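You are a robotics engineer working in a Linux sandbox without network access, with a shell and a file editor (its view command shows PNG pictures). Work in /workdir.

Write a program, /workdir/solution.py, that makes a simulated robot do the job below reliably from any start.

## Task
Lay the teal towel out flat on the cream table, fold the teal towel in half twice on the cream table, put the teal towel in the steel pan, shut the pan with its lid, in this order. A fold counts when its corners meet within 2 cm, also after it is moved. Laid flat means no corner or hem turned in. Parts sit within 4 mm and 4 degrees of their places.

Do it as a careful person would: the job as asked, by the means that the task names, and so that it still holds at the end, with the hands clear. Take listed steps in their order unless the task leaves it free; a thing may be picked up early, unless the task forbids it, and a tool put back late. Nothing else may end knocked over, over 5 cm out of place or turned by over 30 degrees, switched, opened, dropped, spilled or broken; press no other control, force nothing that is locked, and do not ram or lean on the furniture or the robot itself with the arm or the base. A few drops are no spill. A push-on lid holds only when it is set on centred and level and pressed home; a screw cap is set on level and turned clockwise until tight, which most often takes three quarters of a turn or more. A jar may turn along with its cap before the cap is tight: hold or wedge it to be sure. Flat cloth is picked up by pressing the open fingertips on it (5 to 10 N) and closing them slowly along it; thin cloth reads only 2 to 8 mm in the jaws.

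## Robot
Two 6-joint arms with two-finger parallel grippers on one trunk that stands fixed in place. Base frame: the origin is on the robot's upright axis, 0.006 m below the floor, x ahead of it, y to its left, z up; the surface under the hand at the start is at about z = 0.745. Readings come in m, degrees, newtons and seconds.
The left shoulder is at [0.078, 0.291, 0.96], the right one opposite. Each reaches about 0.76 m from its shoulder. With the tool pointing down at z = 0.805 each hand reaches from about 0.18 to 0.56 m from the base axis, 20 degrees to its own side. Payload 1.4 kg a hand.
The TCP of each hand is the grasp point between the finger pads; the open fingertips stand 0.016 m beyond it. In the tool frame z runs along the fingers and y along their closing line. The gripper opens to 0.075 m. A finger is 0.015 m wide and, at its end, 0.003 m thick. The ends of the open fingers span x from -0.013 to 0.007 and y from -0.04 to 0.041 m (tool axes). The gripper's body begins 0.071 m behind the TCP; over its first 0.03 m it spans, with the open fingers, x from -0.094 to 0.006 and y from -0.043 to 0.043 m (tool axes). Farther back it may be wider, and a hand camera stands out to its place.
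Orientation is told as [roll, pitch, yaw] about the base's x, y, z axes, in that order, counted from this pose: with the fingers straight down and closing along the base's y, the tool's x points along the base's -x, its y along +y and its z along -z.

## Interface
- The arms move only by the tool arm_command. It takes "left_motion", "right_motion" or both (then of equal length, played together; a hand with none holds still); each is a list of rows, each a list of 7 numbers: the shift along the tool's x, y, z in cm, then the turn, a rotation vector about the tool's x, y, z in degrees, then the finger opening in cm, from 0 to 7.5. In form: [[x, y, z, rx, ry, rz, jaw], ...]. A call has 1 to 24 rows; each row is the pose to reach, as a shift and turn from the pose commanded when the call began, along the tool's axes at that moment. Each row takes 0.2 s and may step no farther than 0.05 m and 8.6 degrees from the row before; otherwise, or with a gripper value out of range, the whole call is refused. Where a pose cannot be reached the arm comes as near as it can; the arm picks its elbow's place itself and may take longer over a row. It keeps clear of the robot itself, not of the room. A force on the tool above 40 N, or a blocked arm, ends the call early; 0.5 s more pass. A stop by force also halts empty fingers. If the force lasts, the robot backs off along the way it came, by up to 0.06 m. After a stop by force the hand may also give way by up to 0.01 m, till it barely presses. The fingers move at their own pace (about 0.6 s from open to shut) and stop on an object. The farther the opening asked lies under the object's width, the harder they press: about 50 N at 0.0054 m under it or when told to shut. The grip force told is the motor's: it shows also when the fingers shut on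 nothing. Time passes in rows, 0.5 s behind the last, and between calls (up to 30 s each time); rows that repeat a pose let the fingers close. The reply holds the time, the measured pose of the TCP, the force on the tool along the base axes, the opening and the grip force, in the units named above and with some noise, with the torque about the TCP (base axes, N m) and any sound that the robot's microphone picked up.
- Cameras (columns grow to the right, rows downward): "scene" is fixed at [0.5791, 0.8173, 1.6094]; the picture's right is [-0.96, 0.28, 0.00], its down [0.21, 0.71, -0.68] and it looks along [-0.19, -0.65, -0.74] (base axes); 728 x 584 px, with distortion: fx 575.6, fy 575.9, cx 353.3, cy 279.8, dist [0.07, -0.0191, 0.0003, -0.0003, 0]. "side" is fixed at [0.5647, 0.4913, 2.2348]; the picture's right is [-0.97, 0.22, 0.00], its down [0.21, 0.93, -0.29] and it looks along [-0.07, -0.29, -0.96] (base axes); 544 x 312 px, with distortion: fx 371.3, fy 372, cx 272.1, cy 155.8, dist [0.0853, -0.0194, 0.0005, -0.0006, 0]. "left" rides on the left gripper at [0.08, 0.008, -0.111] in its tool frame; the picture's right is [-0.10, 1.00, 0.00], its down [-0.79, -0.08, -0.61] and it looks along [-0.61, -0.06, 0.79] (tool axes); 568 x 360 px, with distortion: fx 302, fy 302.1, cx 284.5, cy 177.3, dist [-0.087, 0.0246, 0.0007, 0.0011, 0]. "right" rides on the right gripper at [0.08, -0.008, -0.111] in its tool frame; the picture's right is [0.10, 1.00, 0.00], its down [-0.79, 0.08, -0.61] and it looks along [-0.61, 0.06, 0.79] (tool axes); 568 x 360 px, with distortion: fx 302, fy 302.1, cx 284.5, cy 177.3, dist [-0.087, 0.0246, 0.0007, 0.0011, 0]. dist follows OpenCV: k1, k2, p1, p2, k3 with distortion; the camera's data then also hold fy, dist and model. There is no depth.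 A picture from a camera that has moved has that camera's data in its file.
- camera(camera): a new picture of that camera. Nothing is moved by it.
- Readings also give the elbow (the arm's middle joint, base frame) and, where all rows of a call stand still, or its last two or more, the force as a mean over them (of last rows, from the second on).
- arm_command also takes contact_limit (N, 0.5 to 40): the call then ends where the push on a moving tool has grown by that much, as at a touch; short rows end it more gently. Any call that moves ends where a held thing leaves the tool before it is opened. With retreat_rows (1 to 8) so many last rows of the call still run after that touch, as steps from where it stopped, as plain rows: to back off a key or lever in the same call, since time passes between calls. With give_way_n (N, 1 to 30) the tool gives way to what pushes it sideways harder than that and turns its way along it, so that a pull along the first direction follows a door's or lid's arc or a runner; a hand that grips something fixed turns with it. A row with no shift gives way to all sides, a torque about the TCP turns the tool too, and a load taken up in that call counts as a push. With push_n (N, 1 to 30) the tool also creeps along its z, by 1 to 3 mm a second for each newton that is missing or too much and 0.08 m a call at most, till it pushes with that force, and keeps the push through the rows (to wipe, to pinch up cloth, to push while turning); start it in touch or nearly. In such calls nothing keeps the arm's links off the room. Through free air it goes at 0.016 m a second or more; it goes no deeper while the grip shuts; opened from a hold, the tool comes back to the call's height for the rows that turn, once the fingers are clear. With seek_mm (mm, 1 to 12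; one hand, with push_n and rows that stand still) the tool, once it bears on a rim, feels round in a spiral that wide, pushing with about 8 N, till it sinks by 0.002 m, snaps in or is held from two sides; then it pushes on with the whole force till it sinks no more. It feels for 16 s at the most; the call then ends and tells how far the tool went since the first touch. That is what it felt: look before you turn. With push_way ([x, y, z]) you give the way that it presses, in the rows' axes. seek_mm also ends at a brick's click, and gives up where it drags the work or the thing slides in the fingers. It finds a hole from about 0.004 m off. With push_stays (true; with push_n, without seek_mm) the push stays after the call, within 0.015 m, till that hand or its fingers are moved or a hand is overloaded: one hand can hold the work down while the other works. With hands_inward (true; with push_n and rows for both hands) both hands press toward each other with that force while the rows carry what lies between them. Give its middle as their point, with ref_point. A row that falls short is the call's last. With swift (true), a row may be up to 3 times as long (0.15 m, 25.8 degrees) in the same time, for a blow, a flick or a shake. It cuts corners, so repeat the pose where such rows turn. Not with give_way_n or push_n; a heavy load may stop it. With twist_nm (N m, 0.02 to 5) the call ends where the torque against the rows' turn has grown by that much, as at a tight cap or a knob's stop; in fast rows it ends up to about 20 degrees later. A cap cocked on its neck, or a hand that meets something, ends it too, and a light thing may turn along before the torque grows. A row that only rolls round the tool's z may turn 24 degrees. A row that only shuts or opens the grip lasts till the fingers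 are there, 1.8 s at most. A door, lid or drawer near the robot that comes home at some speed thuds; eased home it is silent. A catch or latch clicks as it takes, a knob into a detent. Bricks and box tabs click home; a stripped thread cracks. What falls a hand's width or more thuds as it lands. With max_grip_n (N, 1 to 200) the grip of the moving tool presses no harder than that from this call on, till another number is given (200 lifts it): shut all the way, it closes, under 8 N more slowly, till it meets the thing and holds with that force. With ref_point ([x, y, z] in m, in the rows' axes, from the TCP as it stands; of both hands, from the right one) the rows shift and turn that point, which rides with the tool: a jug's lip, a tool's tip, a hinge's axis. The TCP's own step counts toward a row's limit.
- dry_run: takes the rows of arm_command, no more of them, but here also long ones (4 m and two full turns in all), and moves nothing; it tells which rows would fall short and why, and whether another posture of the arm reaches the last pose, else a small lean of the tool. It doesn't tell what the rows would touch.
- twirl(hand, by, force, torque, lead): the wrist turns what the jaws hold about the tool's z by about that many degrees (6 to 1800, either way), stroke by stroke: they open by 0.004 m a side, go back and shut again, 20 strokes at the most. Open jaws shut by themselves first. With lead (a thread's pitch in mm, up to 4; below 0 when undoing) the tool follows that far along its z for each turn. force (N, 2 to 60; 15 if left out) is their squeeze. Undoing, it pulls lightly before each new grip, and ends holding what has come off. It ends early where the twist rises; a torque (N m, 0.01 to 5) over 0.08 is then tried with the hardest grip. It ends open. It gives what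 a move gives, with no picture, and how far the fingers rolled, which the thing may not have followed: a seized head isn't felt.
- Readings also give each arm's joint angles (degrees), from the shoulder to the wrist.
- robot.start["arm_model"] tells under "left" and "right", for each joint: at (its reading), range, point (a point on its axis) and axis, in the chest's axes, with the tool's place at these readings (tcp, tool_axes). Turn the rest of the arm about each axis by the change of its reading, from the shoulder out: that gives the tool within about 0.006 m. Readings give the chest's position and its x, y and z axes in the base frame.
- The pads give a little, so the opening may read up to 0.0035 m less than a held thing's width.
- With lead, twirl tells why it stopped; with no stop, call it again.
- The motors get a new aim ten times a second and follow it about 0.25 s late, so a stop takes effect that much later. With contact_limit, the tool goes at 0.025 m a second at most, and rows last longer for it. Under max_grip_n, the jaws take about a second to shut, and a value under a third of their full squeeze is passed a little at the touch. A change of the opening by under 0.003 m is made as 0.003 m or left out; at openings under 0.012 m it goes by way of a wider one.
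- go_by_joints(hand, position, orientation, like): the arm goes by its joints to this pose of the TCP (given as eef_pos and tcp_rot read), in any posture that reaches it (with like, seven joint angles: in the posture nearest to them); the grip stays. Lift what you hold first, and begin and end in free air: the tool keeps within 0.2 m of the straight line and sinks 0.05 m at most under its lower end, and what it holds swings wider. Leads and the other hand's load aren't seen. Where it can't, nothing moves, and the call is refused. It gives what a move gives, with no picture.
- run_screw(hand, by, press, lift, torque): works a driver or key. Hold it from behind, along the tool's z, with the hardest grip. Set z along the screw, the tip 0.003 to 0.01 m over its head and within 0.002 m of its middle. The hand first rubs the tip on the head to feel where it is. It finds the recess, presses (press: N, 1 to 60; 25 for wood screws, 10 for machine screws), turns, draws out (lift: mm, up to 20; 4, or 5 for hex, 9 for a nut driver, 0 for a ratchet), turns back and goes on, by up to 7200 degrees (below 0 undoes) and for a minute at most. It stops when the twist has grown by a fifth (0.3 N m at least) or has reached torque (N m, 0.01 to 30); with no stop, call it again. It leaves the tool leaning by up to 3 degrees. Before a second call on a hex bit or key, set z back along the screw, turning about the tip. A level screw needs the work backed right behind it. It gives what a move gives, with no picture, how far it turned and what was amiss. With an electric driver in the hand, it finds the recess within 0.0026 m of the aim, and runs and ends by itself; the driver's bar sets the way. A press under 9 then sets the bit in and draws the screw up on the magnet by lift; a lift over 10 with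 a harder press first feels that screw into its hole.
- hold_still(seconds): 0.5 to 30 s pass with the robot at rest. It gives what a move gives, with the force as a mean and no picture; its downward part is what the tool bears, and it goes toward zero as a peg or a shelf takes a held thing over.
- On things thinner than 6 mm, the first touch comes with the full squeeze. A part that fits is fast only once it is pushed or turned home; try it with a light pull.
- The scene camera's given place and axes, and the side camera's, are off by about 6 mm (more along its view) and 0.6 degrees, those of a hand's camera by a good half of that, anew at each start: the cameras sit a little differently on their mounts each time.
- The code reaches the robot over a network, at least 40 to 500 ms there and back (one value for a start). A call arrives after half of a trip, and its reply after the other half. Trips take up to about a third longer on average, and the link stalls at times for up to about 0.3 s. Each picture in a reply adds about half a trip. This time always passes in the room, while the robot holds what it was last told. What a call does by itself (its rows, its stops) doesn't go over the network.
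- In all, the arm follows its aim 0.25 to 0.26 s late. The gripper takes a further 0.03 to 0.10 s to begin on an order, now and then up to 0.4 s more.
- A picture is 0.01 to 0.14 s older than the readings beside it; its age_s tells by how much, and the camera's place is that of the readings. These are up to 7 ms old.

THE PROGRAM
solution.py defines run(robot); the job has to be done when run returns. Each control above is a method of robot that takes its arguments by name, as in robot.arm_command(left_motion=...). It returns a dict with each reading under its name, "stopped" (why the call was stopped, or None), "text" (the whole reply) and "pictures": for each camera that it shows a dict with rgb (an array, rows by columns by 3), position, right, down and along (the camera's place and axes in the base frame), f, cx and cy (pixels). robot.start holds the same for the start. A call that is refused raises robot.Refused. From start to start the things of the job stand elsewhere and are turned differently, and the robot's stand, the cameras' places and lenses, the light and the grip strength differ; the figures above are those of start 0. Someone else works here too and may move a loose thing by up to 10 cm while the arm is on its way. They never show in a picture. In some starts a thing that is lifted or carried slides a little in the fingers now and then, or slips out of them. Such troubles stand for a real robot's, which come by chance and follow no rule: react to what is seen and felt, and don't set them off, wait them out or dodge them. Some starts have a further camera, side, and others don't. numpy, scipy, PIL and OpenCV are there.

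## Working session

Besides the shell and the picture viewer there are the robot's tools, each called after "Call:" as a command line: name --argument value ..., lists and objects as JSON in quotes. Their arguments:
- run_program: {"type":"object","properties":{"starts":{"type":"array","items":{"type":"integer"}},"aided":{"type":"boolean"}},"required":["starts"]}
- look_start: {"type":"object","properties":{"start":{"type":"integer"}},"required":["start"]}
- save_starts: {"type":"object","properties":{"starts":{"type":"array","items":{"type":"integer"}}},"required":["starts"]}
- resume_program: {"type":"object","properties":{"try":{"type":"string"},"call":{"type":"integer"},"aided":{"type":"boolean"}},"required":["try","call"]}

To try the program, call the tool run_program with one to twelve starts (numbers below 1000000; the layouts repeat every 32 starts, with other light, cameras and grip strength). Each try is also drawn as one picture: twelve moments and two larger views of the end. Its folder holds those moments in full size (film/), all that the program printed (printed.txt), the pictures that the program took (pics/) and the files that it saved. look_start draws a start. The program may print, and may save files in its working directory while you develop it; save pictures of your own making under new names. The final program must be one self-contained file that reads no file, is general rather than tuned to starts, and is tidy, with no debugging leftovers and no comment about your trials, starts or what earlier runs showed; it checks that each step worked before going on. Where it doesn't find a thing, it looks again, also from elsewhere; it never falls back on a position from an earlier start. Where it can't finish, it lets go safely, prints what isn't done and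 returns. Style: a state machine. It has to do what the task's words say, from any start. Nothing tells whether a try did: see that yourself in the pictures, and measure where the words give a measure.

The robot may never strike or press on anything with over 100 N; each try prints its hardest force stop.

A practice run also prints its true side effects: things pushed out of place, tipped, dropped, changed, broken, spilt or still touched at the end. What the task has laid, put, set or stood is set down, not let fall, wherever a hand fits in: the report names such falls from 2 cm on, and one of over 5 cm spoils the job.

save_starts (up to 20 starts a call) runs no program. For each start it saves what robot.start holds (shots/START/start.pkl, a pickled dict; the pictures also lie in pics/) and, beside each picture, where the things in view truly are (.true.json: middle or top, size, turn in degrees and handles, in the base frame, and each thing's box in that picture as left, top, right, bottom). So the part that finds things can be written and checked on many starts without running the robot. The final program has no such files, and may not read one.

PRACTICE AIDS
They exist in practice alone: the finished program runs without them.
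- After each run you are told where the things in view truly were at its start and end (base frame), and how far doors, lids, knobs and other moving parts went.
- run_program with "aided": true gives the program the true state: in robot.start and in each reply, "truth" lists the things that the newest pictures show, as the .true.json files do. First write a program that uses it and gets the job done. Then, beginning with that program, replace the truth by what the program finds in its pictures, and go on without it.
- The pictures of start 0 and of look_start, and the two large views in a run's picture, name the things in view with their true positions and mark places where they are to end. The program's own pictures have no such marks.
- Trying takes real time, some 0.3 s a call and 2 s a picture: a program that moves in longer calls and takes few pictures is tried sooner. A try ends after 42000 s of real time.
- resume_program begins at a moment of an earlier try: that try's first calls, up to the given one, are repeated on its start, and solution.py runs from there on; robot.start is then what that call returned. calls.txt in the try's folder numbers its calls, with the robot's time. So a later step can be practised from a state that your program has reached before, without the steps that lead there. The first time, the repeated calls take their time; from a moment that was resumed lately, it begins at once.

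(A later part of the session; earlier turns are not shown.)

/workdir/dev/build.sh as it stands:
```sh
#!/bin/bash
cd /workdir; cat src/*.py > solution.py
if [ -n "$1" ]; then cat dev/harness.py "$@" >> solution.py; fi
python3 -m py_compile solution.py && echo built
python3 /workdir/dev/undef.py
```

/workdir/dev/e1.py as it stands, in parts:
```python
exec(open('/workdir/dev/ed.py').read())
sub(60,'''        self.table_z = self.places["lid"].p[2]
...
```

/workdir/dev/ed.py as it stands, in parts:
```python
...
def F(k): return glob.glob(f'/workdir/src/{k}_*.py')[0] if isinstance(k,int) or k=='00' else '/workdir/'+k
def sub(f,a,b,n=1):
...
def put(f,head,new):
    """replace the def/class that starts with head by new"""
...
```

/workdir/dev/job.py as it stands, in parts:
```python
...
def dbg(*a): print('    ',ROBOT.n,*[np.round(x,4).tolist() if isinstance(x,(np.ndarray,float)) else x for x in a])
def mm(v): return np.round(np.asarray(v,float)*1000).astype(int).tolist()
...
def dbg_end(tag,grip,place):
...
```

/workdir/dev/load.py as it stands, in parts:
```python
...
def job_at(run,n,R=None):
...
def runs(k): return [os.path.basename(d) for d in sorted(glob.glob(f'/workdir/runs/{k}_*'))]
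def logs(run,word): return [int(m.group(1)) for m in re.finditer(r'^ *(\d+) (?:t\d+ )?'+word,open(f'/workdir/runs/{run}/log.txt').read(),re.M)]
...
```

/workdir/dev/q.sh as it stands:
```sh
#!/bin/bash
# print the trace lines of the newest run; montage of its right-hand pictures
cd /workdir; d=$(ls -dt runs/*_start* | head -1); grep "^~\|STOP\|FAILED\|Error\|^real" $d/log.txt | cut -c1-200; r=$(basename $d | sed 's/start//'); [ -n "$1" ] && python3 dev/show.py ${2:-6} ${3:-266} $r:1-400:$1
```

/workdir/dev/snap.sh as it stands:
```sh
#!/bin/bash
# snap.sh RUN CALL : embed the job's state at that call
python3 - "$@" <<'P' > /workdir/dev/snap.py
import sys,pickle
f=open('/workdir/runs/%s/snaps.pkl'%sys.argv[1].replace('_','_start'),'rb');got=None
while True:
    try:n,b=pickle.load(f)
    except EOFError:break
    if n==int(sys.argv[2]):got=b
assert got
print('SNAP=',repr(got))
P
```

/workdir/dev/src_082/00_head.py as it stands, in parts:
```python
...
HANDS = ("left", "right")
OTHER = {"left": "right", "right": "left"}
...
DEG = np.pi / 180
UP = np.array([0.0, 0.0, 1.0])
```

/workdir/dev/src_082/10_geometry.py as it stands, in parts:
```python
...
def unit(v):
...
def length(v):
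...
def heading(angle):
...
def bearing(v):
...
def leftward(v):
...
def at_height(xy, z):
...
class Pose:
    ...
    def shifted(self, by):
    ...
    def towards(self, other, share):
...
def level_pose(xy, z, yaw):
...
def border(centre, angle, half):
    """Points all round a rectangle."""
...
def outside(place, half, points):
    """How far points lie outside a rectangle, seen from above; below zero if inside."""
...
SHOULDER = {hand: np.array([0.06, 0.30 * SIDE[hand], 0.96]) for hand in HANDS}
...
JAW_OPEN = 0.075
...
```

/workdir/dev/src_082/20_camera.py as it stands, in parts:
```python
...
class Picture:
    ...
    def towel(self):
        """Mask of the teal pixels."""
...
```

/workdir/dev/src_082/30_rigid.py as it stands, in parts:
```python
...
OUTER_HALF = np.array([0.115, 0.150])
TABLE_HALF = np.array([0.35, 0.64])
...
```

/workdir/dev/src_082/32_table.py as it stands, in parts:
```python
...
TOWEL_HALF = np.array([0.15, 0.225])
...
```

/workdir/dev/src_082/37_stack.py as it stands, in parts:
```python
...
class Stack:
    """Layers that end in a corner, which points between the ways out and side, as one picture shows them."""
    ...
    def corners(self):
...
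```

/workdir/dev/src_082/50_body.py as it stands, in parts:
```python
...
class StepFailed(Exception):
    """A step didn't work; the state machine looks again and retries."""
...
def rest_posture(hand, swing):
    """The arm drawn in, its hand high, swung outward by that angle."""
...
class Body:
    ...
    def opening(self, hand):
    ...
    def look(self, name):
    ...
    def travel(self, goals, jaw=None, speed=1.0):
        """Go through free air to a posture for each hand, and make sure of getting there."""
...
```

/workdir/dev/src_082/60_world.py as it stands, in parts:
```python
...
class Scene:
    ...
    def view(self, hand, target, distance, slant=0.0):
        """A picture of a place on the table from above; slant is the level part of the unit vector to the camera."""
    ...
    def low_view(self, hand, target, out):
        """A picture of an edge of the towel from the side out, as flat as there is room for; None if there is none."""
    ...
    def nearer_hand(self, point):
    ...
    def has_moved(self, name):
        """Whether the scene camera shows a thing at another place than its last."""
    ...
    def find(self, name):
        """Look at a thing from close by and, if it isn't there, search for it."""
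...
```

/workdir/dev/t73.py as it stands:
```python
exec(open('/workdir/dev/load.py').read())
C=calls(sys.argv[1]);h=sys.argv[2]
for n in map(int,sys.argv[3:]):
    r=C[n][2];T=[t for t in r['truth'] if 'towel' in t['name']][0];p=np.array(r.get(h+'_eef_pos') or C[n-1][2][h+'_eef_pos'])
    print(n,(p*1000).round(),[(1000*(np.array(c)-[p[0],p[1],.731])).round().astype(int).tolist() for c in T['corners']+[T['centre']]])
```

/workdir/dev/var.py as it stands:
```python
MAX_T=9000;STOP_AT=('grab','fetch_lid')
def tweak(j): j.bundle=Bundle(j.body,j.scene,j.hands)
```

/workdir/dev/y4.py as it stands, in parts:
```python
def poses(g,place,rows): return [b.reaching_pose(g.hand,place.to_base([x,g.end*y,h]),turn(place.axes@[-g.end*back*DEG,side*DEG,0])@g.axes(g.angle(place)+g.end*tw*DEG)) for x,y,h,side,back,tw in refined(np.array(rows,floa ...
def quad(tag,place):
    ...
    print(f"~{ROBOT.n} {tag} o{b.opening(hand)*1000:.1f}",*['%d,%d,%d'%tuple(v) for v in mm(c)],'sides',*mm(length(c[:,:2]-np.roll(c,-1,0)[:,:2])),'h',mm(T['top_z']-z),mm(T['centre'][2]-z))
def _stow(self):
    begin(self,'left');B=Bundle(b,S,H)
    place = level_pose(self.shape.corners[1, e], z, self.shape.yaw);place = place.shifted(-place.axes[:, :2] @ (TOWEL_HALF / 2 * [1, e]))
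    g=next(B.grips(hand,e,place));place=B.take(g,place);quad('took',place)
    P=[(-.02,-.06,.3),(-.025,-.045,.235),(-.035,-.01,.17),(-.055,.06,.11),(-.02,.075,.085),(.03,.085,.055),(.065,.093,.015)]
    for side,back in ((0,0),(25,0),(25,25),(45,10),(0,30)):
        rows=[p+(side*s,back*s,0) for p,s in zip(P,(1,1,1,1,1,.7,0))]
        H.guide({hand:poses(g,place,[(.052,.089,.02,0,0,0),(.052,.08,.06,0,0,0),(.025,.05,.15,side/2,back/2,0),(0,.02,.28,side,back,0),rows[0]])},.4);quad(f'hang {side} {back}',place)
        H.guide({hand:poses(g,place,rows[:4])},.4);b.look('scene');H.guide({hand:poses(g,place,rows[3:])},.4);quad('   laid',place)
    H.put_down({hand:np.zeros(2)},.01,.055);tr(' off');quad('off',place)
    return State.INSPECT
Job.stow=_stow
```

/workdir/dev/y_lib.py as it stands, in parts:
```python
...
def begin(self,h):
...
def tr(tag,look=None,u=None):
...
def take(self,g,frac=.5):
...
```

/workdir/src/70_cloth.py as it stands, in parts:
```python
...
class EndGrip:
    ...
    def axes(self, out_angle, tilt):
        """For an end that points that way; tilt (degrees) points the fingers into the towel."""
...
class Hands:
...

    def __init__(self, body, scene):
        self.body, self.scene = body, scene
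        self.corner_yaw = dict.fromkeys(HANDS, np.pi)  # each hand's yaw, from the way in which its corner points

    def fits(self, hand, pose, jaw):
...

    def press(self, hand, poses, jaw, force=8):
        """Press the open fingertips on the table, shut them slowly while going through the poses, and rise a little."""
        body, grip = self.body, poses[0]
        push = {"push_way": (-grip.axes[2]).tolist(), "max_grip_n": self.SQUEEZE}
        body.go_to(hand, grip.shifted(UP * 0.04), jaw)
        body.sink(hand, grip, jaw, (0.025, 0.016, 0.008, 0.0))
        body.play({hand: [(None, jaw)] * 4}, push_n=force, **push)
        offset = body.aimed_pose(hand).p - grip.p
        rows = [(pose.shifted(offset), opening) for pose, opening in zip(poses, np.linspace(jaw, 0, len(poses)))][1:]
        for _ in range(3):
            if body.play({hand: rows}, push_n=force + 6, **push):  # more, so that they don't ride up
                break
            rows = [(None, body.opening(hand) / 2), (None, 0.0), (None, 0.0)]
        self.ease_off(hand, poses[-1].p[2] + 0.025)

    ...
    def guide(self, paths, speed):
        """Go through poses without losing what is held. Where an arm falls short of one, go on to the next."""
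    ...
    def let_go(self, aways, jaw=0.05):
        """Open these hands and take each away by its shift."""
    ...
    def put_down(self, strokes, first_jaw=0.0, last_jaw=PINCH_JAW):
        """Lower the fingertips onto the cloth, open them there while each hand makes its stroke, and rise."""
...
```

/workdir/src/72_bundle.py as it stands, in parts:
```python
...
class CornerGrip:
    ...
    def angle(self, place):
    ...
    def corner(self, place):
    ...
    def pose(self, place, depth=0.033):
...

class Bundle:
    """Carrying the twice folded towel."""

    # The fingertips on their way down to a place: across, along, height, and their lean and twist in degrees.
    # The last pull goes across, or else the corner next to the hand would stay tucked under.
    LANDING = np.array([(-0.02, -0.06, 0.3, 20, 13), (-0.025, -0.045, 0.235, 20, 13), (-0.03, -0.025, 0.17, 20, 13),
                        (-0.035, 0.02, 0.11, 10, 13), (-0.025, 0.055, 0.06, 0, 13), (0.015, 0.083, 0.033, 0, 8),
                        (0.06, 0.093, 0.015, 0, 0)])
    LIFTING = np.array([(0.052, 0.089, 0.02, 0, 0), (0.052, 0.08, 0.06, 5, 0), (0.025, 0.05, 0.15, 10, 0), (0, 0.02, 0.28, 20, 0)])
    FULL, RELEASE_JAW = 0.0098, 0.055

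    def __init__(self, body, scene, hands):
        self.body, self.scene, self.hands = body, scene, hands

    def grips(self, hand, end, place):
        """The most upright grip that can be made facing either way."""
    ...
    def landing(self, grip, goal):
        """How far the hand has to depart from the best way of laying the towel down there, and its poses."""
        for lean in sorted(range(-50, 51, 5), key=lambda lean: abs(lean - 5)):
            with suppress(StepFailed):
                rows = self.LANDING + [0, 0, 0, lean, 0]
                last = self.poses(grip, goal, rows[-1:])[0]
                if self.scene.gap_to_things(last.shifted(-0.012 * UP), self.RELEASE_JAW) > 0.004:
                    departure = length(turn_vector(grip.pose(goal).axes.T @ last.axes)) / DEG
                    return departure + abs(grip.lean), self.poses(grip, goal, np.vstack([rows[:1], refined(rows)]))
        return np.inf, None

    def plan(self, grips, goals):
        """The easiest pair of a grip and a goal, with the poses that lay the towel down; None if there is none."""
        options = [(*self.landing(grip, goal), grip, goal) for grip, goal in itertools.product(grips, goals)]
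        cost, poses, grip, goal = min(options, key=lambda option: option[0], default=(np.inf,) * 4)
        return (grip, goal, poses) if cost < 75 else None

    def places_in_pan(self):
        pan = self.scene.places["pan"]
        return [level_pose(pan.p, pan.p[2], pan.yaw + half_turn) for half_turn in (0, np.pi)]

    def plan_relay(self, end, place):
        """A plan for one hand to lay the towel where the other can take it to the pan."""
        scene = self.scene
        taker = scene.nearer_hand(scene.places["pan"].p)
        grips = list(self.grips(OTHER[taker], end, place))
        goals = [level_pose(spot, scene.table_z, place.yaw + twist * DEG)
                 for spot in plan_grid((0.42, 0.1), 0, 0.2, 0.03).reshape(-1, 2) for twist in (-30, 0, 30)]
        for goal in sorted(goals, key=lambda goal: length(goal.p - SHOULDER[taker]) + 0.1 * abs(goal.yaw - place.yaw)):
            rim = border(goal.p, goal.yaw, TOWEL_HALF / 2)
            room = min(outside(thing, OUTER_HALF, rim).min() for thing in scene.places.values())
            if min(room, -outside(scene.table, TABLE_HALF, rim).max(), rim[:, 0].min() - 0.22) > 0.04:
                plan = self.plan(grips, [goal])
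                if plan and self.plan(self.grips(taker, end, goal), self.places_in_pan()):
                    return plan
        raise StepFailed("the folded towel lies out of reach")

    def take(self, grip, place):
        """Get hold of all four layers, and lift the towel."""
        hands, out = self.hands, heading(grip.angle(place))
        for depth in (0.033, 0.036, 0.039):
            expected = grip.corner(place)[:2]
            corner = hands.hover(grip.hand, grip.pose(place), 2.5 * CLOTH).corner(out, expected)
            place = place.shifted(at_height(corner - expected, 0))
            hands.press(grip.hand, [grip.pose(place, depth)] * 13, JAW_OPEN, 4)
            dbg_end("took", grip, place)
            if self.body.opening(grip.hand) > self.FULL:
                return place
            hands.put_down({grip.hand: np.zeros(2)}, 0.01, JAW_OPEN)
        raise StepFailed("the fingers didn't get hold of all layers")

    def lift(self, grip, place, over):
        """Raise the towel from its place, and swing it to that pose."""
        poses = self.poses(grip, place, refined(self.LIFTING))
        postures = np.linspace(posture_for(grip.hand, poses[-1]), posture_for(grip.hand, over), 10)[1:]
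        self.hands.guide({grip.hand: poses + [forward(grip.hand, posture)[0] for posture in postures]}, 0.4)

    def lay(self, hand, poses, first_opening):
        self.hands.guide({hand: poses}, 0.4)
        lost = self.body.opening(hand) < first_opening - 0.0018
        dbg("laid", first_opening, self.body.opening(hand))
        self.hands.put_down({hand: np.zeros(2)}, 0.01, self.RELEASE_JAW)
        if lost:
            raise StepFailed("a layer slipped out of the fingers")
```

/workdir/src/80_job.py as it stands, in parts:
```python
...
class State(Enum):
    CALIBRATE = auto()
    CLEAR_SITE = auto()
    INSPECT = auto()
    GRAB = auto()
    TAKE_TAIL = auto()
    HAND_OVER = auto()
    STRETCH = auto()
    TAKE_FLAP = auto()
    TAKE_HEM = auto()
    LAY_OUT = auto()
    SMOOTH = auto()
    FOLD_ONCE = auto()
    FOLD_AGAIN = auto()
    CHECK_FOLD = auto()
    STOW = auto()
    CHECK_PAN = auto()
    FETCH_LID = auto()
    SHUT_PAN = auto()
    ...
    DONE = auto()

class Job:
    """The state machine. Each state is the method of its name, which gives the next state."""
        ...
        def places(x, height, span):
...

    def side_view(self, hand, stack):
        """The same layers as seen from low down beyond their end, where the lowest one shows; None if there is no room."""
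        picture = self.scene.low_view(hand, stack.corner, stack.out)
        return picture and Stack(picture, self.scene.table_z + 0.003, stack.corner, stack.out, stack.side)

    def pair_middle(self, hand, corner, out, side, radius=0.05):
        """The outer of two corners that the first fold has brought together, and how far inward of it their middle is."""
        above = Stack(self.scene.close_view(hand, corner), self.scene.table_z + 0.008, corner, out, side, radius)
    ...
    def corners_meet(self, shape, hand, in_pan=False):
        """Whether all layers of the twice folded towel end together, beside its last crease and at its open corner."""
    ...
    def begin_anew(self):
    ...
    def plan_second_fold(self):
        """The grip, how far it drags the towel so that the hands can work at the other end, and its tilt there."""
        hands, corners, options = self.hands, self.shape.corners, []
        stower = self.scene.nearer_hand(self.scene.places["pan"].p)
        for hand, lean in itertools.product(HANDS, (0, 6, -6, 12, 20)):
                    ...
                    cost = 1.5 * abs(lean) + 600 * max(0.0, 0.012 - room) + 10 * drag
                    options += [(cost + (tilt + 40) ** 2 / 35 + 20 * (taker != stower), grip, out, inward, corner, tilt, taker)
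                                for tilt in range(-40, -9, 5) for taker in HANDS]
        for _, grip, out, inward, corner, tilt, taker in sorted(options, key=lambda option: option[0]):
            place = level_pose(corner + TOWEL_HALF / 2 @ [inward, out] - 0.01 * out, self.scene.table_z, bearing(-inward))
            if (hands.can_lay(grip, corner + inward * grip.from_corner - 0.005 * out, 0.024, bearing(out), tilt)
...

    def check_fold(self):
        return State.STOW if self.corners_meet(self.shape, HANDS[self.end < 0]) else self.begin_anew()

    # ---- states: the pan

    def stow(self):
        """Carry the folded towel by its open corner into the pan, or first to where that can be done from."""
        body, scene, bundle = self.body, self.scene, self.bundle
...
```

View /workdir/dev/t.png

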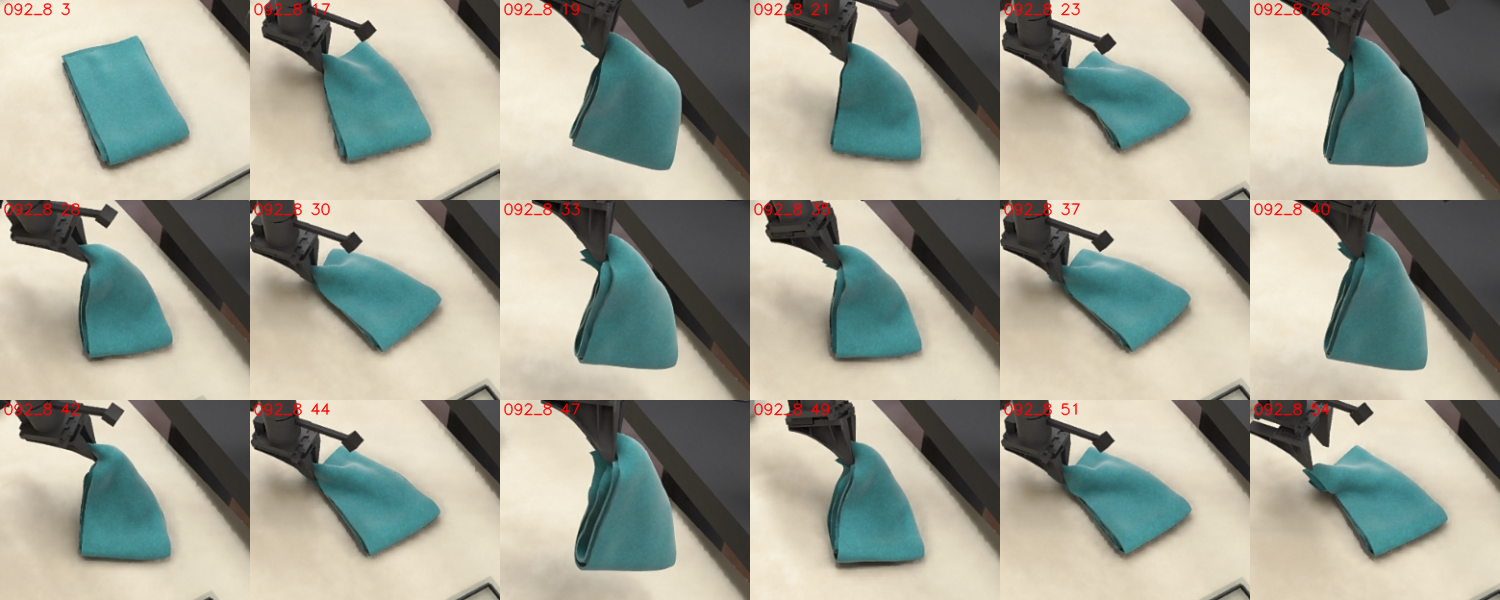

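```bash
cd /workdir; python3 - <<'E'
s=open('dev/y4.py').read();s=s[:s.index('def _stow')]+'''
def _stow(self):
    begin(self,'left');B=Bundle(b,S,H);H.SQUEEZE=15
    place = level_pose(self.shape.corners[1, e], z, self.shape.yaw);place = place.shifted(-place.axes[:, :2] @ (TOWEL_HALF / 2 * [1, e]))
    g=next(B.grips(hand,e,place))
    P=[(.03,-.075,.3),(.02,-.065,.235),(0,-.04,.17),(-.04,.02,.11),(-.014,.047,.085),(.03,.073,.055),(.06,.093,.015)]
    for side,back in ((0,0),(0,25),(0,0),(0,25)):
        B.take(g,place);quad('took',place)
        rows=[p+(side*s,back*s,20*s) for p,s in zip(P,(1,1,1,1,1,.6,0))]
        H.guide({hand:poses(g,place,[(.052,.089,.02,0,0,0),(.052,.08,.06,0,0,0),(.025,.05,.15,side/2,back/2,0),(0,.02,.28,side,back,0)]+rows)},.4);quad('   laid',place)
        H.put_down({hand:np.zeros(2)},.015,.075);tr(' off');quad('off',place)
    return State.INSPECT
Job.stow=_stow
''';open('dev/y4.py','w').write(s)
E
dev/build.sh dev/snap.py dev/job.py dev/y_lib.py dev/y4.py >/dev/null
```

```text
(no output)
```

Call:
resume_program --try "082_start8" --call 244 --aided true

```text
start 8: the program ran to its end; ended at 632 s after 115 calls; force stops 0; side effects: none; picture: runs/093_start8/film.png
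truly, at the start (base frame, m): teal towel middle [0.359, 0.004, 0.754], its own corners [[0.449, 0.057, 0.735], [0.354, -0.08, 0.734], [0.424, -0.041, 0.757], [0.253, 0.111, 0.734]], 25% lying open; cream table top [0.524, 0.01, 0.731], turned -84.0 degrees; steel pan top [0.532, -0.296, 0.735], turned 1.0 degrees; steel pan middle [0.532, -0.296, 0.761], turned 1.0 degrees; clear pan lid middle [0.536, 0.352, 0.751], turned 111.0 degrees
truly, at the end (base frame, m): teal towel middle [0.395, 0.184, 0.751], its own corners [[0.484, 0.107, 0.737], [0.467, 0.112, 0.735], [0.473, 0.122, 0.742], [0.482, 0.106, 0.747]], 22% lying open; cream table top [0.524, 0.01, 0.731], turned -84.0 degrees; steel pan top [0.532, -0.296, 0.735], turned 1.0 degrees; steel pan middle [0.532, -0.296, 0.761], turned 1.0 degrees; clear pan lid middle [0.401, 0.514, 0.751], turned 96.0 degrees
```

```bash
cd /workdir; dev/q.sh sz 7 220; grep took runs/093*/log.txt | grep GAP
```

```text
~17 took o14.6 89,106,47 -34,115,9 -65,-99,4 77,-99,9 sides 123 216 141 205 h 61 17
~21    laid o13.2 82,115,47 -43,115,11 -68,-98,10 74,-88,6 sides 125 215 142 204 h 58 16
~23  off o74.9 lat 1 -2 0 1 | long -5 3 9 -7 | z 4 8 15 23 | G 16
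~24 off o74.9 71,132,15 -72,115,15 -68,-97,9 73,-89,6 sides 144 212 141 221 h 29 12
~38 took o14.9 67,127,41 -61,122,4 -63,-95,11 77,-82,6 sides 127 217 141 209 h 64 19
~42    laid o13.2 75,102,47 -47,103,15 -72,-104,9 69,-62,30 sides 122 209 147 164 h 65 22
~44  off o74.9 lat -5 -6 3 8 | long -9 3 10 -4 | z 7 15 24 25 | G 20
~45 off o74.9 75,108,24 -52,106,12 -72,-102,9 69,-64,30 sides 127 208 146 172 h 50 19
~58 took o14.4 76,108,65 -48,109,4 -74,-99,11 70,-63,28 sides 124 210 148 171 h 76 25
~62    laid o13.0 78,108,64 -41,105,4 -66,-104,20 77,-62,20 sides 119 211 149 169 h 75 24
~64  off o74.9 lat -5 -8 3 10 | long -9 3 10 -4 | z 21 28 43 43 | G 21
~65 off o74.9 82,110,43 -41,105,4 -66,-105,18 77,-63,19 sides 123 212 149 173 h 56 22
~108 took o16.8 115,89,51 -7,114,4 -73,-85,19 76,-73,19 sides 125 210 149 167 h 68 23
~112    laid o10.1 77,105,57 -34,111,5 -69,-98,18 71,-60,14 sides 111 211 145 165 h 69 23
~114  off o72.5 lat -3 -10 8 5 | long -10 0 4 6 | z 11 4 6 16 | G 19
~115 off o72.5 94,82,6 -43,112,4 -69,-98,17 71,-60,14 sides 140 212 145 144 h 54 21
real 428 cpu 2
     16 took o14.6 GAP 15 [[-2, 1, 22], [-1, 2, 30], [6, 4, 47], [-3, -7, 52]]
     37 took o14.9 GAP 16 [[-6, -3, 22], [-2, 0, 27], [1, -4, 36], [7, 7, 41]]
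     57 took o14.4 GAP 16 [[-5, -5, 33], [-4, 2, 41], [3, -1, 55], [7, 4, 65]]
     78 took o4.1 GAP 25 [[-8, -11, 33], [-5, -2, 45], [5, 4, 61], [8, 9, 66]]
     93 took o5.8 GAP 27 [[-9, -10, 35], [-5, -3, 49], [5, 3, 58], [9, 10, 64]]
     107 took o16.8 GAP 29 [[-10, -13, 28], [-4, -1, 38], [10, 9, 51], [4, 5, 58]]
```

```bash
cd /workdir; grep -n "max_grip" src/*.py | cut -c1-140
cat > /tmp/e.py <<'E'
exec(open('/workdir/dev/ed.py').read())
s=open(F(72)).read();a=s.index('    LANDING = ');b=s.index('    def __init__')
s=s[:a]+'''    LANDING = np.array([(0.03, -0.075, 0.3, 0, 20), (0.02, -0.065, 0.235, 0, 20), (0, -0.04, 0.17, 0, 20), (-0.04, 0.02, 0.11, 0, 20),
                        (-0.014, 0.047, 0.085, 0, 20), (0.03, 0.073, 0.055, 0, 12), (0.058, 0.09, 0.015, 0, 0)])
    LIFTING = np.array([(0.052, 0.089, 0.02, 0, 0), (0.052, 0.08, 0.06, 0, 0), (0.025, 0.05, 0.15, 0, 0), (0, 0.02, 0.28, 0, 0)])
    SQUEEZE = 15  # newtons; a harder grip leaves the corner crumpled
    FULL, RELEASE_JAW = 0.0122, 0.06

'''+s[b:]
open(F(72),'w').write(s)
sub(72,"key=lambda lean: abs(lean - 5)","key=abs")
sub(72,"JAW_OPEN, 4)","JAW_OPEN, 4, self.SQUEEZE)")
sub(72,"np.zeros(2)}, 0.01,","np.zeros(2)}, 0.015,",2)
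sub(72,"first_opening - 0.0018","first_opening - 0.0035")
sub(70,"jaw, force=8):","jaw, force=8, squeeze=SQUEEZE):")
sub(70,'"max_grip_n": self.SQUEEZE','"max_grip_n": squeeze')
E
python3 /tmp/e.py; dev/build.sh dev/var.py dev/snap.py dev/job.py; cat > dev/l.sh <<'E'
#!/bin/bash
cd /workdir; d=$(ls -dt runs/*_start* | head -1); grep -v "locate" $d/log.txt | cut -c1-${1:-210}
E
chmod +x dev/l.sh
```

```text
src/70_cloth.py:81:        push = {"push_way": (-grip.axes[2]).tolist(), "max_grip_n": self.SQUEEZE}
src/75_lid.py:122:        body.play({hand: [(None, 0.035), (None, 0.0), (None, 0.0)]}, max_grip_n=50)
built
undefined set() set() unused set()
```

Call:
resume_program --try "082_start8" --call 244 --aided true

```text
start 8: the program ran to its end; ended at 631 s after 101 calls; force stops 0; side effects: none; picture: runs/094_start8/film.png
truly, at the start (base frame, m): teal towel middle [0.359, 0.004, 0.754], its own corners [[0.449, 0.057, 0.735], [0.354, -0.08, 0.734], [0.424, -0.041, 0.757], [0.253, 0.111, 0.734]], 25% lying open; cream table top [0.524, 0.01, 0.731], turned -84.0 degrees; steel pan top [0.532, -0.296, 0.735], turned 1.0 degrees; steel pan middle [0.532, -0.296, 0.761], turned 1.0 degrees; clear pan lid middle [0.536, 0.352, 0.751], turned 111.0 degrees
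truly, at the end (base frame, m): teal towel middle [0.372, 0.019, 0.746], its own corners [[0.438, -0.092, 0.756], [0.429, -0.083, 0.745], [0.429, -0.075, 0.735], [0.439, -0.078, 0.756]], 24% lying open; cream table top [0.524, 0.01, 0.731], turned -84.0 degrees; steel pan top [0.532, -0.296, 0.735], turned 1.0 degrees; steel pan middle [0.532, -0.296, 0.761], turned 1.0 degrees; clear pan lid middle [0.401, 0.514, 0.751], turned 96.0 degrees
```

```bash
cd /workdir; dev/l.sh
```

```text
1 t428 STOW 
     3 stow False CornerGrip(hand='left', end=-1, facing=1, lean=0) [370, 20, 730] -3 9
     17 took o12.2 GAP 17 [[-4, 1, 14], [-2, 1, 29], [8, 6, 43], [-2, -8, 48]]
     32 took o15.4 GAP 19 [[-7, -3, 24], [-3, 0, 30], [2, -4, 35], [8, 7, 37]]
     36 laid 0.0154 0.0139
     39 off o61.0 GAP 20 [[-5, -8, 4], [-5, 1, 15], [4, 10, 26], [6, -4, 26]] [[-63, 100, 4], [73, 109, 26], [77, -90, 23], [-61, -115, 7]] 43
39 t516 INSPECT 
     43 shape [369, 23] yaw -6 area 0.031 size [155, 227] w [139, 131] l [221, 204] ang [114, 110, 98, 96] rag 17 | GAP 19 [[-5, 7, 5], [-5, -1, 15], [4, -10, 26], [5, 4, 26]] at [434, -82]
43 t524 CHECK_FOLD 
   FAILED at 51 corner:629 < __init__:723 < side_view:2061 < corners_meet:2083 < check_fold:2376
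CHECK_FOLD: the towel isn't where it was expected
51 t537 RECOVER 
57 t553 INSPECT 
     61 shape [369, 23] yaw -6 area 0.031 size [155, 227] w [139, 132] l [221, 204] ang [115, 111, 98, 96] rag 16 | GAP 19 [[-5, 7, 5], [-5, -1, 15], [4, -10, 26], [5, 4, 26]] at [434, -82]
61 t558 CHECK_FOLD 
   FAILED at 69 corner:629 < __init__:723 < side_view:2061 < corners_meet:2083 < check_fold:2376
CHECK_FOLD: the towel isn't where it was expected
69 t571 RECOVER 
75 t586 INSPECT 
     79 shape [369, 23] yaw -6 area 0.031 size [155, 227] w [139, 131] l [221, 204] ang [115, 110, 97, 97] rag 16 | GAP 19 [[-5, 7, 5], [-5, -1, 15], [4, -10, 26], [5, 4, 26]] at [434, -82]
79 t592 CHECK_FOLD 
   FAILED at 87 corner:629 < __init__:723 < side_view:2061 < corners_meet:2083 < check_fold:2376
CHECK_FOLD: the towel isn't where it was expected
87 t604 RECOVER 
93 t620 CLEAR_SITE 
     95 site [420, 130] 0 lid gap 31
95 t621 INSPECT 
     101 shape [367, 17] yaw -6 area 0.030 size [157, 228] w [142, 134] l [222, 199] ang [109, 115, 96, 89] rag 16 | GAP 19 [[-5, 7, 5], [-5, -1, 15], [4, -10, 26], [5, 4, 26]] at [434, -82]
101 stop at grab
real 268 cpu 7
```

```bash
cd /workdir; cat > dev/t75.py <<'E'
exec(open('/workdir/dev/load.py').read())
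import time
seen=set()
for k in sys.argv[1:]:
 for run in runs(k):
    R=None
    for n in logs(run,'FOLD_AGAIN')[:1]:
        if run[4:] in seen: continue
        seen.add(run[4:]);j,R=job_at(run,n,R);B=j.bundle=Bundle(j.body,j.scene,j.hands);S=j.scene;t=time.time();j.failures=[]
        try:
            g,out,c,tilt=j.plan_second_fold();inw=g.end*leftward(out);place=level_pose(c+TOWEL_HALF/2@[inw,out],S.table_z,bearing(-inw))
            d=B.plan(B.grips('right',-g.end,place),B.places_in_pan())
            o=f"{g.hand[0]} l{g.lean/DEG:.0f} t{tilt} {c.round(2)} drag {length(c-j.shape.corners[1,-g.end]):.2f} topan {outside(S.places['pan'],OUTER_HALF,c):.2f} "+(f"f{d[0].facing} l{d[0].lean} c{B.landing(*d[:2])[0]:.0f}" if d else 'RELAY')
        except StepFailed as e:o=e
        print(run[9:],o,f'{time.time()-t:.1f}s')
E
python3 dev/t75.py 082 079 078
```

```text
12 l l0 t-20 [0.45 0.05] drag 0.16 topan 0.24 f-1 l0 c0 0.3s
13 r l0 t-35 [ 0.46 -0.12] drag 0.32 topan 0.26 f1 l0 c15 0.1s
14 l l0 t-30 [0.47 0.14] drag 0.26 topan 0.33 RELAY 0.3s
16 l l6 t-25 [0.46 0.05] drag 0.21 topan 0.28 RELAY 0.2s
2 l l6 t-20 [0.46 0.04] drag 0.12 topan 0.18 RELAY 0.4s
21 l l0 t-20 [0.45 0.04] drag 0.18 topan 0.30 f-1 l0 c0 0.3s
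27 l l6 t-25 [0.46 0.03] drag 0.18 topan 0.26 f1 l0 c15 0.4s
52 r l0 t-40 [ 0.46 -0.13] drag 0.22 topan 0.31 f1 l0 c15 0.1s
6 l l6 t-25 [0.46 0.06] drag 0.14 topan 0.23 RELAY 0.4s
8 l l6 t-25 [0.46 0.05] drag 0.17 topan 0.19 RELAY 0.2s
9 r l0 t-40 [ 0.45 -0.13] drag 0.19 topan 0.39 f1 l0 c15 0.1s
1 l l0 t-20 [0.46 0.06] drag 0.14 topan 0.18 RELAY 0.2s
10 l l0 t-15 [0.45 0.02] drag 0.14 topan 0.21 RELAY 0.5s
11 l l12 t-20 [0.46 0.01] drag 0.28 topan 0.29 f-1 l0 c0 0.3s
15 l l0 t-15 [0.46 0.03] drag 0.20 topan 0.23 f-1 l0 c0 0.2s
17 l l0 t-30 [0.45 0.09] drag 0.20 topan 0.26 RELAY 0.1s
19 l l0 t-40 [0.46 0.2 ] drag 0.31 topan 0.37 RELAY 0.4s
20 l l0 t-15 [0.46 0.04] drag 0.09 topan 0.11 RELAY 0.4s
22 r l0 t-20 [ 0.46 -0.07] drag 0.35 topan 0.14 f1 l0 c27 0.2s
3 l l0 t-20 [0.46 0.05] drag 0.14 topan 0.17 RELAY 0.2s
4 l l0 t-20 [0.44 0.02] drag 0.16 topan 0.15 f-1 l0 c0 0.3s
5 l l0 t-25 [0.46 0.07] drag 0.28 topan 0.32 RELAY 0.0s
7 l l12 t-25 [0.46 0.03] drag 0.27 topan 0.34 RELAY 0.1s
24 l l0 t-20 [0.45 0.05] drag 0.28 topan 0.34 f-1 l0 c0 0.2s
```

```bash
cd /workdir; cat > /tmp/e.py <<'E'
exec(open('/workdir/dev/ed.py').read())
put(72,'def places_in_pan','')
put(72,'def plan(','''
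    def stower(self):
        return self.scene.nearer_hand(self.scene.places["pan"].p)

    def plan(self, grips):
        """The best of these grips, the place in the pan, and the poses that lay the towel there; None if none will do."""
        pan = self.scene.places["pan"]
        goals = [level_pose(pan.p, pan.p[2], pan.yaw + half_turn) for half_turn in (0, np.pi)]
        options = [(*self.landing(grip, goal), grip, goal) for grip, goal in itertools.product(grips, goals)]
        cost, poses, grip, goal = min(options, key=lambda option: option[0], default=(np.inf,) * 4)
        return (grip, goal, poses) if cost < 75 else None
''')
put(72,'def plan_relay','''
    def plan_drag(self, end, place):
        """The grip with which the other hand draws the towel into the stower's reach, and the place where it ends."""
        scene = self.scene
        pulls = sorted(itertools.product(np.arange(0.05, 0.36, 0.02), np.arange(-60, 61, 15) * DEG),
                       key=lambda pull: pull[0] + 0.05 * abs(pull[1]))
        for pull, grip in itertools.product(pulls, list(self.grips(OTHER[self.stower()], end, place))):
            goal = grip.dragged(place, *pull)
            rim = border(goal.p, goal.yaw, TOWEL_HALF / 2)
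            room = min(-outside(scene.table, TABLE_HALF, rim).max(), *(outside(thing, OUTER_HALF, rim).min() for thing in scene.places.values()))
            if room > 0.025 and self.hands.fits(grip.hand, grip.pose(goal), JAW_OPEN) and all(
                    self.plan(self.grips(self.stower(), end, near)) for near in (goal, grip.dragged(place, pull[0] - 0.03, pull[1]))):
                return grip, goal
        raise StepFailed("the folded towel lies out of reach")
''')
sub(72,'''

class Bundle:''','''
    def dragged(self, place, distance, aside):
        """Where the towel ends if the corner is drawn at that angle from its diagonal; it swings in behind."""
        way = bearing(self.corner(place) - place.p) + aside
        turned = level_pose(place.p, place.p[2], place.yaw + aside * (1 - np.exp(-distance / 0.25)))
        return turned.shifted(self.corner(place) - self.corner(turned) + at_height(distance * heading(way), 0))


class Bundle:''')
sub(72,'''        """Get hold of all four layers, and lift the towel."""
        hands, out = self.hands, heading(grip.angle(place))
''','''        """Get hold of all four layers; gives the towel's place as seen from close by."""
        hands, out = self.hands, heading(grip.angle(place))
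        self.body.travel({OTHER[grip.hand]: rest_posture(OTHER[grip.hand], 30 * DEG)})
''')
sub(72,"hands.put_down({grip.hand: np.zeros(2)}, 0.015, JAW_OPEN)","self.let_go(grip.hand)")
sub(72,"self.hands.put_down({hand: np.zeros(2)}, 0.015, self.RELEASE_JAW)","self.let_go(hand)")
sub(72,"    def lift(",'''    def let_go(self, hand):
        self.hands.put_down({hand: np.zeros(2)}, 0.015, self.RELEASE_JAW)

    def drag(self, grip, place, goal):
        place = self.take(grip, place)
        way = [grip.pose(place).towards(grip.pose(goal), share).shifted(UP * 0.018) for share in np.linspace(0, 1, 6)]
        self.hands.guide({grip.hand: way}, 0.3)
        self.let_go(grip.hand)
        dbg_end("off", grip, goal)

    def lift(''')
sub(72,"FULL, RELEASE_JAW = 0.0122","FULL, RELEASE_JAW = 0.0115")
put(80,'def stow','''
    def drag_near(self):
        """Draw the folded towel to where the hand that can reach the pan gets at it."""
        grip, goal = self.bundle.plan_drag(self.end, self.laid)
        dbg("drag", grip, mm(goal.p - self.laid.p), round(goal.yaw / DEG))
        self.bundle.drag(grip, self.laid, goal)
        self.laid = goal
        return State.INSPECT

    def stow(self):
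        """Carry the folded towel by its open corner, and lay it down along the pan."""
        bundle = self.bundle
        self.scene.find("pan")
        plan = bundle.plan(bundle.grips(bundle.stower(), self.end, self.laid))
        if plan is None:
            return State.DRAG_NEAR
        grip, goal, poses = plan
        dbg("stow", grip, mm(goal.p), round(goal.yaw / DEG), round(bundle.landing(grip, goal)[0]))
        place = bundle.take(grip, self.laid)
        opening, self.folds = self.body.opening(grip.hand), 0
        bundle.lift(grip, place, poses[0])
        if self.scene.has_moved("pan"):
            plan = bundle.plan([grip])
            if plan is None:
                raise StepFailed("the pan has been moved")
            _, goal, poses = plan
        bundle.lay(grip.hand, poses, opening)
        dbg_end("off", grip, goal)
        self.laid, self.folds = goal, 2
        return State.CHECK_PAN
''')
sub(80,"    STOW = auto()\n","    DRAG_NEAR = auto()\n    STOW = auto()\n")
put(80,'def check_fold','''
    def check_fold(self):
        shape = self.shape
        centre = shape.corners[1, self.end] - TOWEL_HALF / 2 @ [shape.across, self.end * shape.along]
        self.laid = level_pose(centre, self.scene.table_z, shape.yaw)
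        return State.STOW if self.corners_meet(shape, HANDS[self.end < 0]) else self.begin_anew()
''')
sub(80,"""                    options += [(cost + (tilt + 40) ** 2 / 35 + 20 * (taker != stower), grip, out, inward, corner, tilt, taker)
                                for tilt in range(-40, -9, 5) for taker in HANDS]""","""                    options += [(cost + (tilt + 40) ** 2 / 35 + 12 * (taker != stower), grip, out, inward, corner, tilt, taker)
                                for tilt in range(-40, -9, 5) for taker in (stower, hand)]""")
sub(80,'stower = self.scene.nearer_hand(self.scene.places["pan"].p)','stower = self.bundle.stower()')
sub(80,"[inward, out] - 0.01 * out, self","[inward, out] + 0.015 * unit(corner - SHOULDER[taker][:2]), self")
put(80,'def side_view','''
    def side_view(self, hand, stack):
        """The same layers as seen from low down beyond their end, where the lowest one shows; None if they can't be."""
        picture = self.scene.low_view(hand, stack.corner, stack.out)
        with suppress(StepFailed):
            return picture and Stack(picture, self.scene.table_z + 0.003, stack.corner, stack.out, stack.side)
''')
E
python3 /tmp/e.py; dev/build.sh dev/var.py dev/snap.py dev/job.py; python3 dev/t75.py 082 079 078 | cut -c1-70 | paste - -
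```

```text
built
undefined set() set() unused set()Traceback (most recent call last):
  File "/workdir/dev/t75.py", line 12, in <module>
    d=B.plan(B.grips('right',-g.end,place),B.places_in_pan())
                                           ^^^^^^^^^^^^^^^
AttributeError: 'Bundle' object has no attribute 'places_in_pan'
```

Call:
resume_program --try "082_start8" --call 244 --aided true

```text
start 8: the program ran to its end; ended at 670 s after 119 calls; force stops 0; side effects: none; picture: runs/095_start8/film.png
truly, at the start (base frame, m): teal towel middle [0.359, 0.004, 0.754], its own corners [[0.449, 0.057, 0.735], [0.354, -0.08, 0.734], [0.424, -0.041, 0.757], [0.253, 0.111, 0.734]], 25% lying open; cream table top [0.524, 0.01, 0.731], turned -84.0 degrees; steel pan top [0.532, -0.296, 0.735], turned 1.0 degrees; steel pan middle [0.532, -0.296, 0.761], turned 1.0 degrees; clear pan lid middle [0.536, 0.352, 0.751], turned 111.0 degrees
truly, at the end (base frame, m): teal towel middle [0.536, -0.285, 0.753], its own corners [[0.462, -0.193, 0.75], [0.463, -0.207, 0.738], [0.476, -0.191, 0.738], [0.462, -0.199, 0.756]], 21% lying open; cream table top [0.524, 0.01, 0.731], turned -84.0 degrees; steel pan top [0.532, -0.296, 0.735], turned 1.0 degrees; steel pan middle [0.532, -0.296, 0.761], turned 1.0 degrees; clear pan lid middle [0.401, 0.514, 0.751], turned 96.0 degrees
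```

```bash
cd /workdir; dev/l.sh
```

```text
1 t428 DRAG_NEAR 
     1 drag CornerGrip(hand='left', end=-1, facing=1, lean=0) [11, -74, 0] -13
     15 took o13.9 GAP 13 [[-4, 4, 9], [-2, 4, 19], [8, 1, 35], [-1, -8, 37]]
     19 off o59.8 GAP 17 [[-1, -4, 4], [3, -2, 9], [-2, 11, 16], [1, -5, 25]] [[-71, 107, 7], [65, 123, 16], [74, -102, 13], [-66, -106, 4]] 27
19 t469 INSPECT 
     23 shape [404, 128] yaw -17 area 0.033 size [153, 234] w [137, 136] l [221, 224] ang [121, 120, 113, 95] rag 11 | GAP 17 [[0, 4, 4], [3, 2, 9], [-5, -10, 16], [2, 4, 25]] at [445, 6]
23 t479 CHECK_FOLD 
     31 stack 18n6l3c14 true 17 [[-2, -1], [2, 1], [-2, 15], [0, -2]]
31 t488 STOW 
     33 stow CornerGrip(hand='right', end=-1, facing=-1, lean=0) [531, -300, 730] -179 0
     47 took o20.6 GAP 13 [[-5, 1, 23], [-1, 1, 32], [1, -7, 47], [5, 5, 51]]
     53 laid 0.0206 0.0146
   FAILED at 55 lay:1697 < stow:2426
STOW: a layer slipped out of the fingers
55 t542 RECOVER 
61 t556 CLEAR_SITE 
     63 site [420, 130] 0 lid gap 31
63 t557 INSPECT 
   FAILED at 69 __init__:620 < survey:1284 < shape_seen:2150 < inspect:2152
INSPECT: the towel wasn't seen
69 t567 RECOVER 
75 t586 CLEAR_SITE 
     77 site [420, 130] 0 lid gap 31
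77 t587 INSPECT 
   FAILED at 83 __init__:620 < survey:1284 < shape_seen:2150 < inspect:2152
INSPECT: the towel wasn't seen
83 t597 RECOVER 
89 t616 CLEAR_SITE 
     91 site [420, 130] 0 lid gap 31
91 t617 INSPECT 
   FAILED at 97 __init__:620 < survey:1284 < shape_seen:2150 < inspect:2152
INSPECT: the towel wasn't seen
97 t627 RECOVER 
103 t647 CLEAR_SITE 
     105 site [420, 130] 0 lid gap 31
105 t648 INSPECT 
     115 shape [535, -300] yaw -3 area 0.027 size [158, 215] w [135, 145] l [150, 213] ang [98, 113, 114, 112] rag 21 | GAP 21 [[-3, -9, 8], [10, 7, 8], [-4, 5, 20], [-4, -2, 26]] at [466, -198]
119 stop at grab
real 333 cpu 13
```

```bash
cd /workdir; python3 dev/show.py 4 380 095_8:35-36,47:r 095_8:48-52:sz 095_8:112-119:r; python3 dev/t73.py 095_start8 right 48 49 50 51 52 53
```

```text
48 [ 441.   18. 1016.] [[-68, 98, 252], [-6, -32, 292], [76, 16, 179], [-11, 136, 154], [2, 60, 234]]
49 [ 504. -294. 1032.] [[-36, -65, 164], [106, -83, 157], [104, 5, 271], [-27, 13, 309], [40, -34, 235]]
50 [ 497. -369. 1040.] [[-60, -17, 166], [38, -121, 151], [85, -58, 253], [41, 17, 234], [16, -45, 235]]
51 [ 497. -369. 1040.] [[-59, -12, 167], [43, -112, 148], [88, -57, 255], [-17, 23, 320], [17, -41, 235]]
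52 [ 532. -241.  821.] [[-62, -85, 7], [32, -193, 15], [72, -1, 9], [-10, 21, 105], [26, -75, 39]]
53 [ 478. -210.  766.] [[-24, -123, 7], [101, -196, 16], [103, 13, 13], [-17, 16, 50], [55, -77, 24]]
```

View /workdir/dev/t.png

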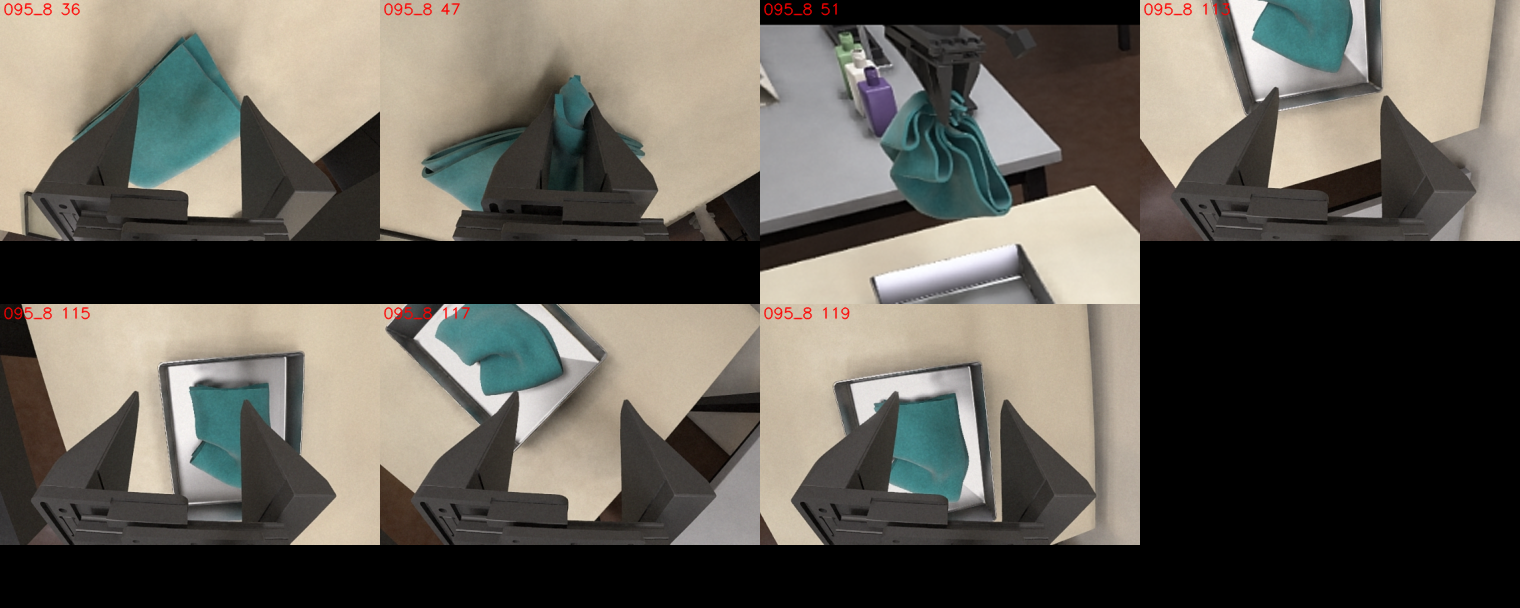

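```bash
cd /workdir; python3 - <<'E'
s=open('dev/y4.py').read();s=s[:s.index('def _stow')]+'''
def _stow(self):
    begin(self,'right');B=self.bundle;S.find('pan');g,goal,ps=B.plan(B.grips(hand,e,self.laid))
    place=B.take(g,self.laid);quad('took',place)
    V=[[(.03,-.1,.3,0,0,20),(.03,-.1,.15,0,0,20),(0,-.04,.135,0,0,20),(-.04,.02,.11,0,0,20),(-.014,.047,.085,0,0,20),(.03,.075,.055,0,0,12),(.06,.097,.015,0,0,0)],
       [(.0,-.16,.3,0,0,0),(0,-.16,.19,0,0,0),(-.01,-.08,.15,0,0,0),(-.04,.02,.11,0,0,10),(-.014,.047,.085,0,0,15),(.03,.075,.055,0,0,10),(.06,.097,.015,0,0,0)],
       [(.0,-.08,.3,0,0,-20),(0,-.08,.15,0,0,-20),(-.02,-.03,.135,0,0,0),(-.04,.02,.11,0,0,15),(-.014,.047,.085,0,0,20),(.03,.075,.055,0,0,12),(.06,.097,.015,0,0,0)]]
    for k,rows in enumerate(V):
        ps=poses(g,goal,rows[:1]+rows[:2]);B.lift(g,goal if k else place,ps[0]);quad('hang',goal)
        H.guide({hand:ps},.4);quad('  down',goal);H.guide({hand:poses(g,goal,rows[1:4])},.4);b.look('scene');H.guide({hand:poses(g,goal,rows[3:])},.4);quad('  laid',goal)
    B.let_go(hand);tr(' off',u=-e*goal.axes[:2,1]);quad('off',goal);S.view(hand,goal.p,.35)
    return State.INSPECT
Job.stow=_stow
''';open('dev/y4.py','w').write(s)
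E
dev/snap.sh 095_8 31; dev/build.sh dev/snap.py dev/job.py dev/y_lib.py dev/y4.py >/dev/null
```

```text
(no output)
```

Call:
resume_program --try "095_start8" --call 31 --aided true

```text
start 8: the program ran to its end; ended at 61 s after 5 calls; force stops 0; side effects: none; picture: runs/096_start8/film.png
truly, at the start (base frame, m): teal towel middle [0.359, 0.004, 0.754], its own corners [[0.449, 0.057, 0.735], [0.354, -0.08, 0.734], [0.424, -0.041, 0.757], [0.253, 0.111, 0.734]], 25% lying open; cream table top [0.524, 0.01, 0.731], turned -84.0 degrees; steel pan top [0.532, -0.296, 0.735], turned 1.0 degrees; steel pan middle [0.532, -0.296, 0.761], turned 1.0 degrees; clear pan lid middle [0.536, 0.352, 0.751], turned 111.0 degrees
truly, at the end (base frame, m): teal towel middle [0.359, 0.004, 0.754], its own corners [[0.449, 0.057, 0.735], [0.354, -0.08, 0.734], [0.424, -0.041, 0.757], [0.253, 0.111, 0.734]], 25% lying open; cream table top [0.524, 0.01, 0.731], turned -84.0 degrees; steel pan top [0.532, -0.296, 0.735], turned 1.0 degrees; steel pan middle [0.532, -0.296, 0.761], turned 1.0 degrees; clear pan lid middle [0.536, 0.352, 0.751], turned 111.0 degrees
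```

```bash
cd /workdir; dev/q.sh; python3 dev/show.py 7 220 096_8:21-200:sz
```

```text
   FAILED at 5 travel:1053 < view:1137 < find:1275 < _stow:2698
real 4 cpu 1Traceback (most recent call last):
  File "/workdir/dev/show.py", line 19, in <module>
    mont(ims,'/workdir/dev/t.png',int(sys.argv[1]),int(sys.argv[2]))
    ~~~~^^^^^^^^^^^^^^^^^^^^^^^^^^^^^^^^^^^^^^^^^^^^^^^^^^^^^^^^^^^^
  File "/workdir/dev/mont.py", line 10, in mont
    H=max(i.shape[0] for i,_ in ims);W=max(i.shape[1] for i,_ in ims);T=[]
ValueError: max() iterable argument is empty
```

```bash
cd /workdir; grep -n "^ *27[3-6]" runs/095_start8/calls.txt | cut -c1-100
```

```text
273:273 486.8 s arm_command
274:274 487.0 s camera
275:275 488.2 s arm_command
276:276 490.6 s arm_command
```

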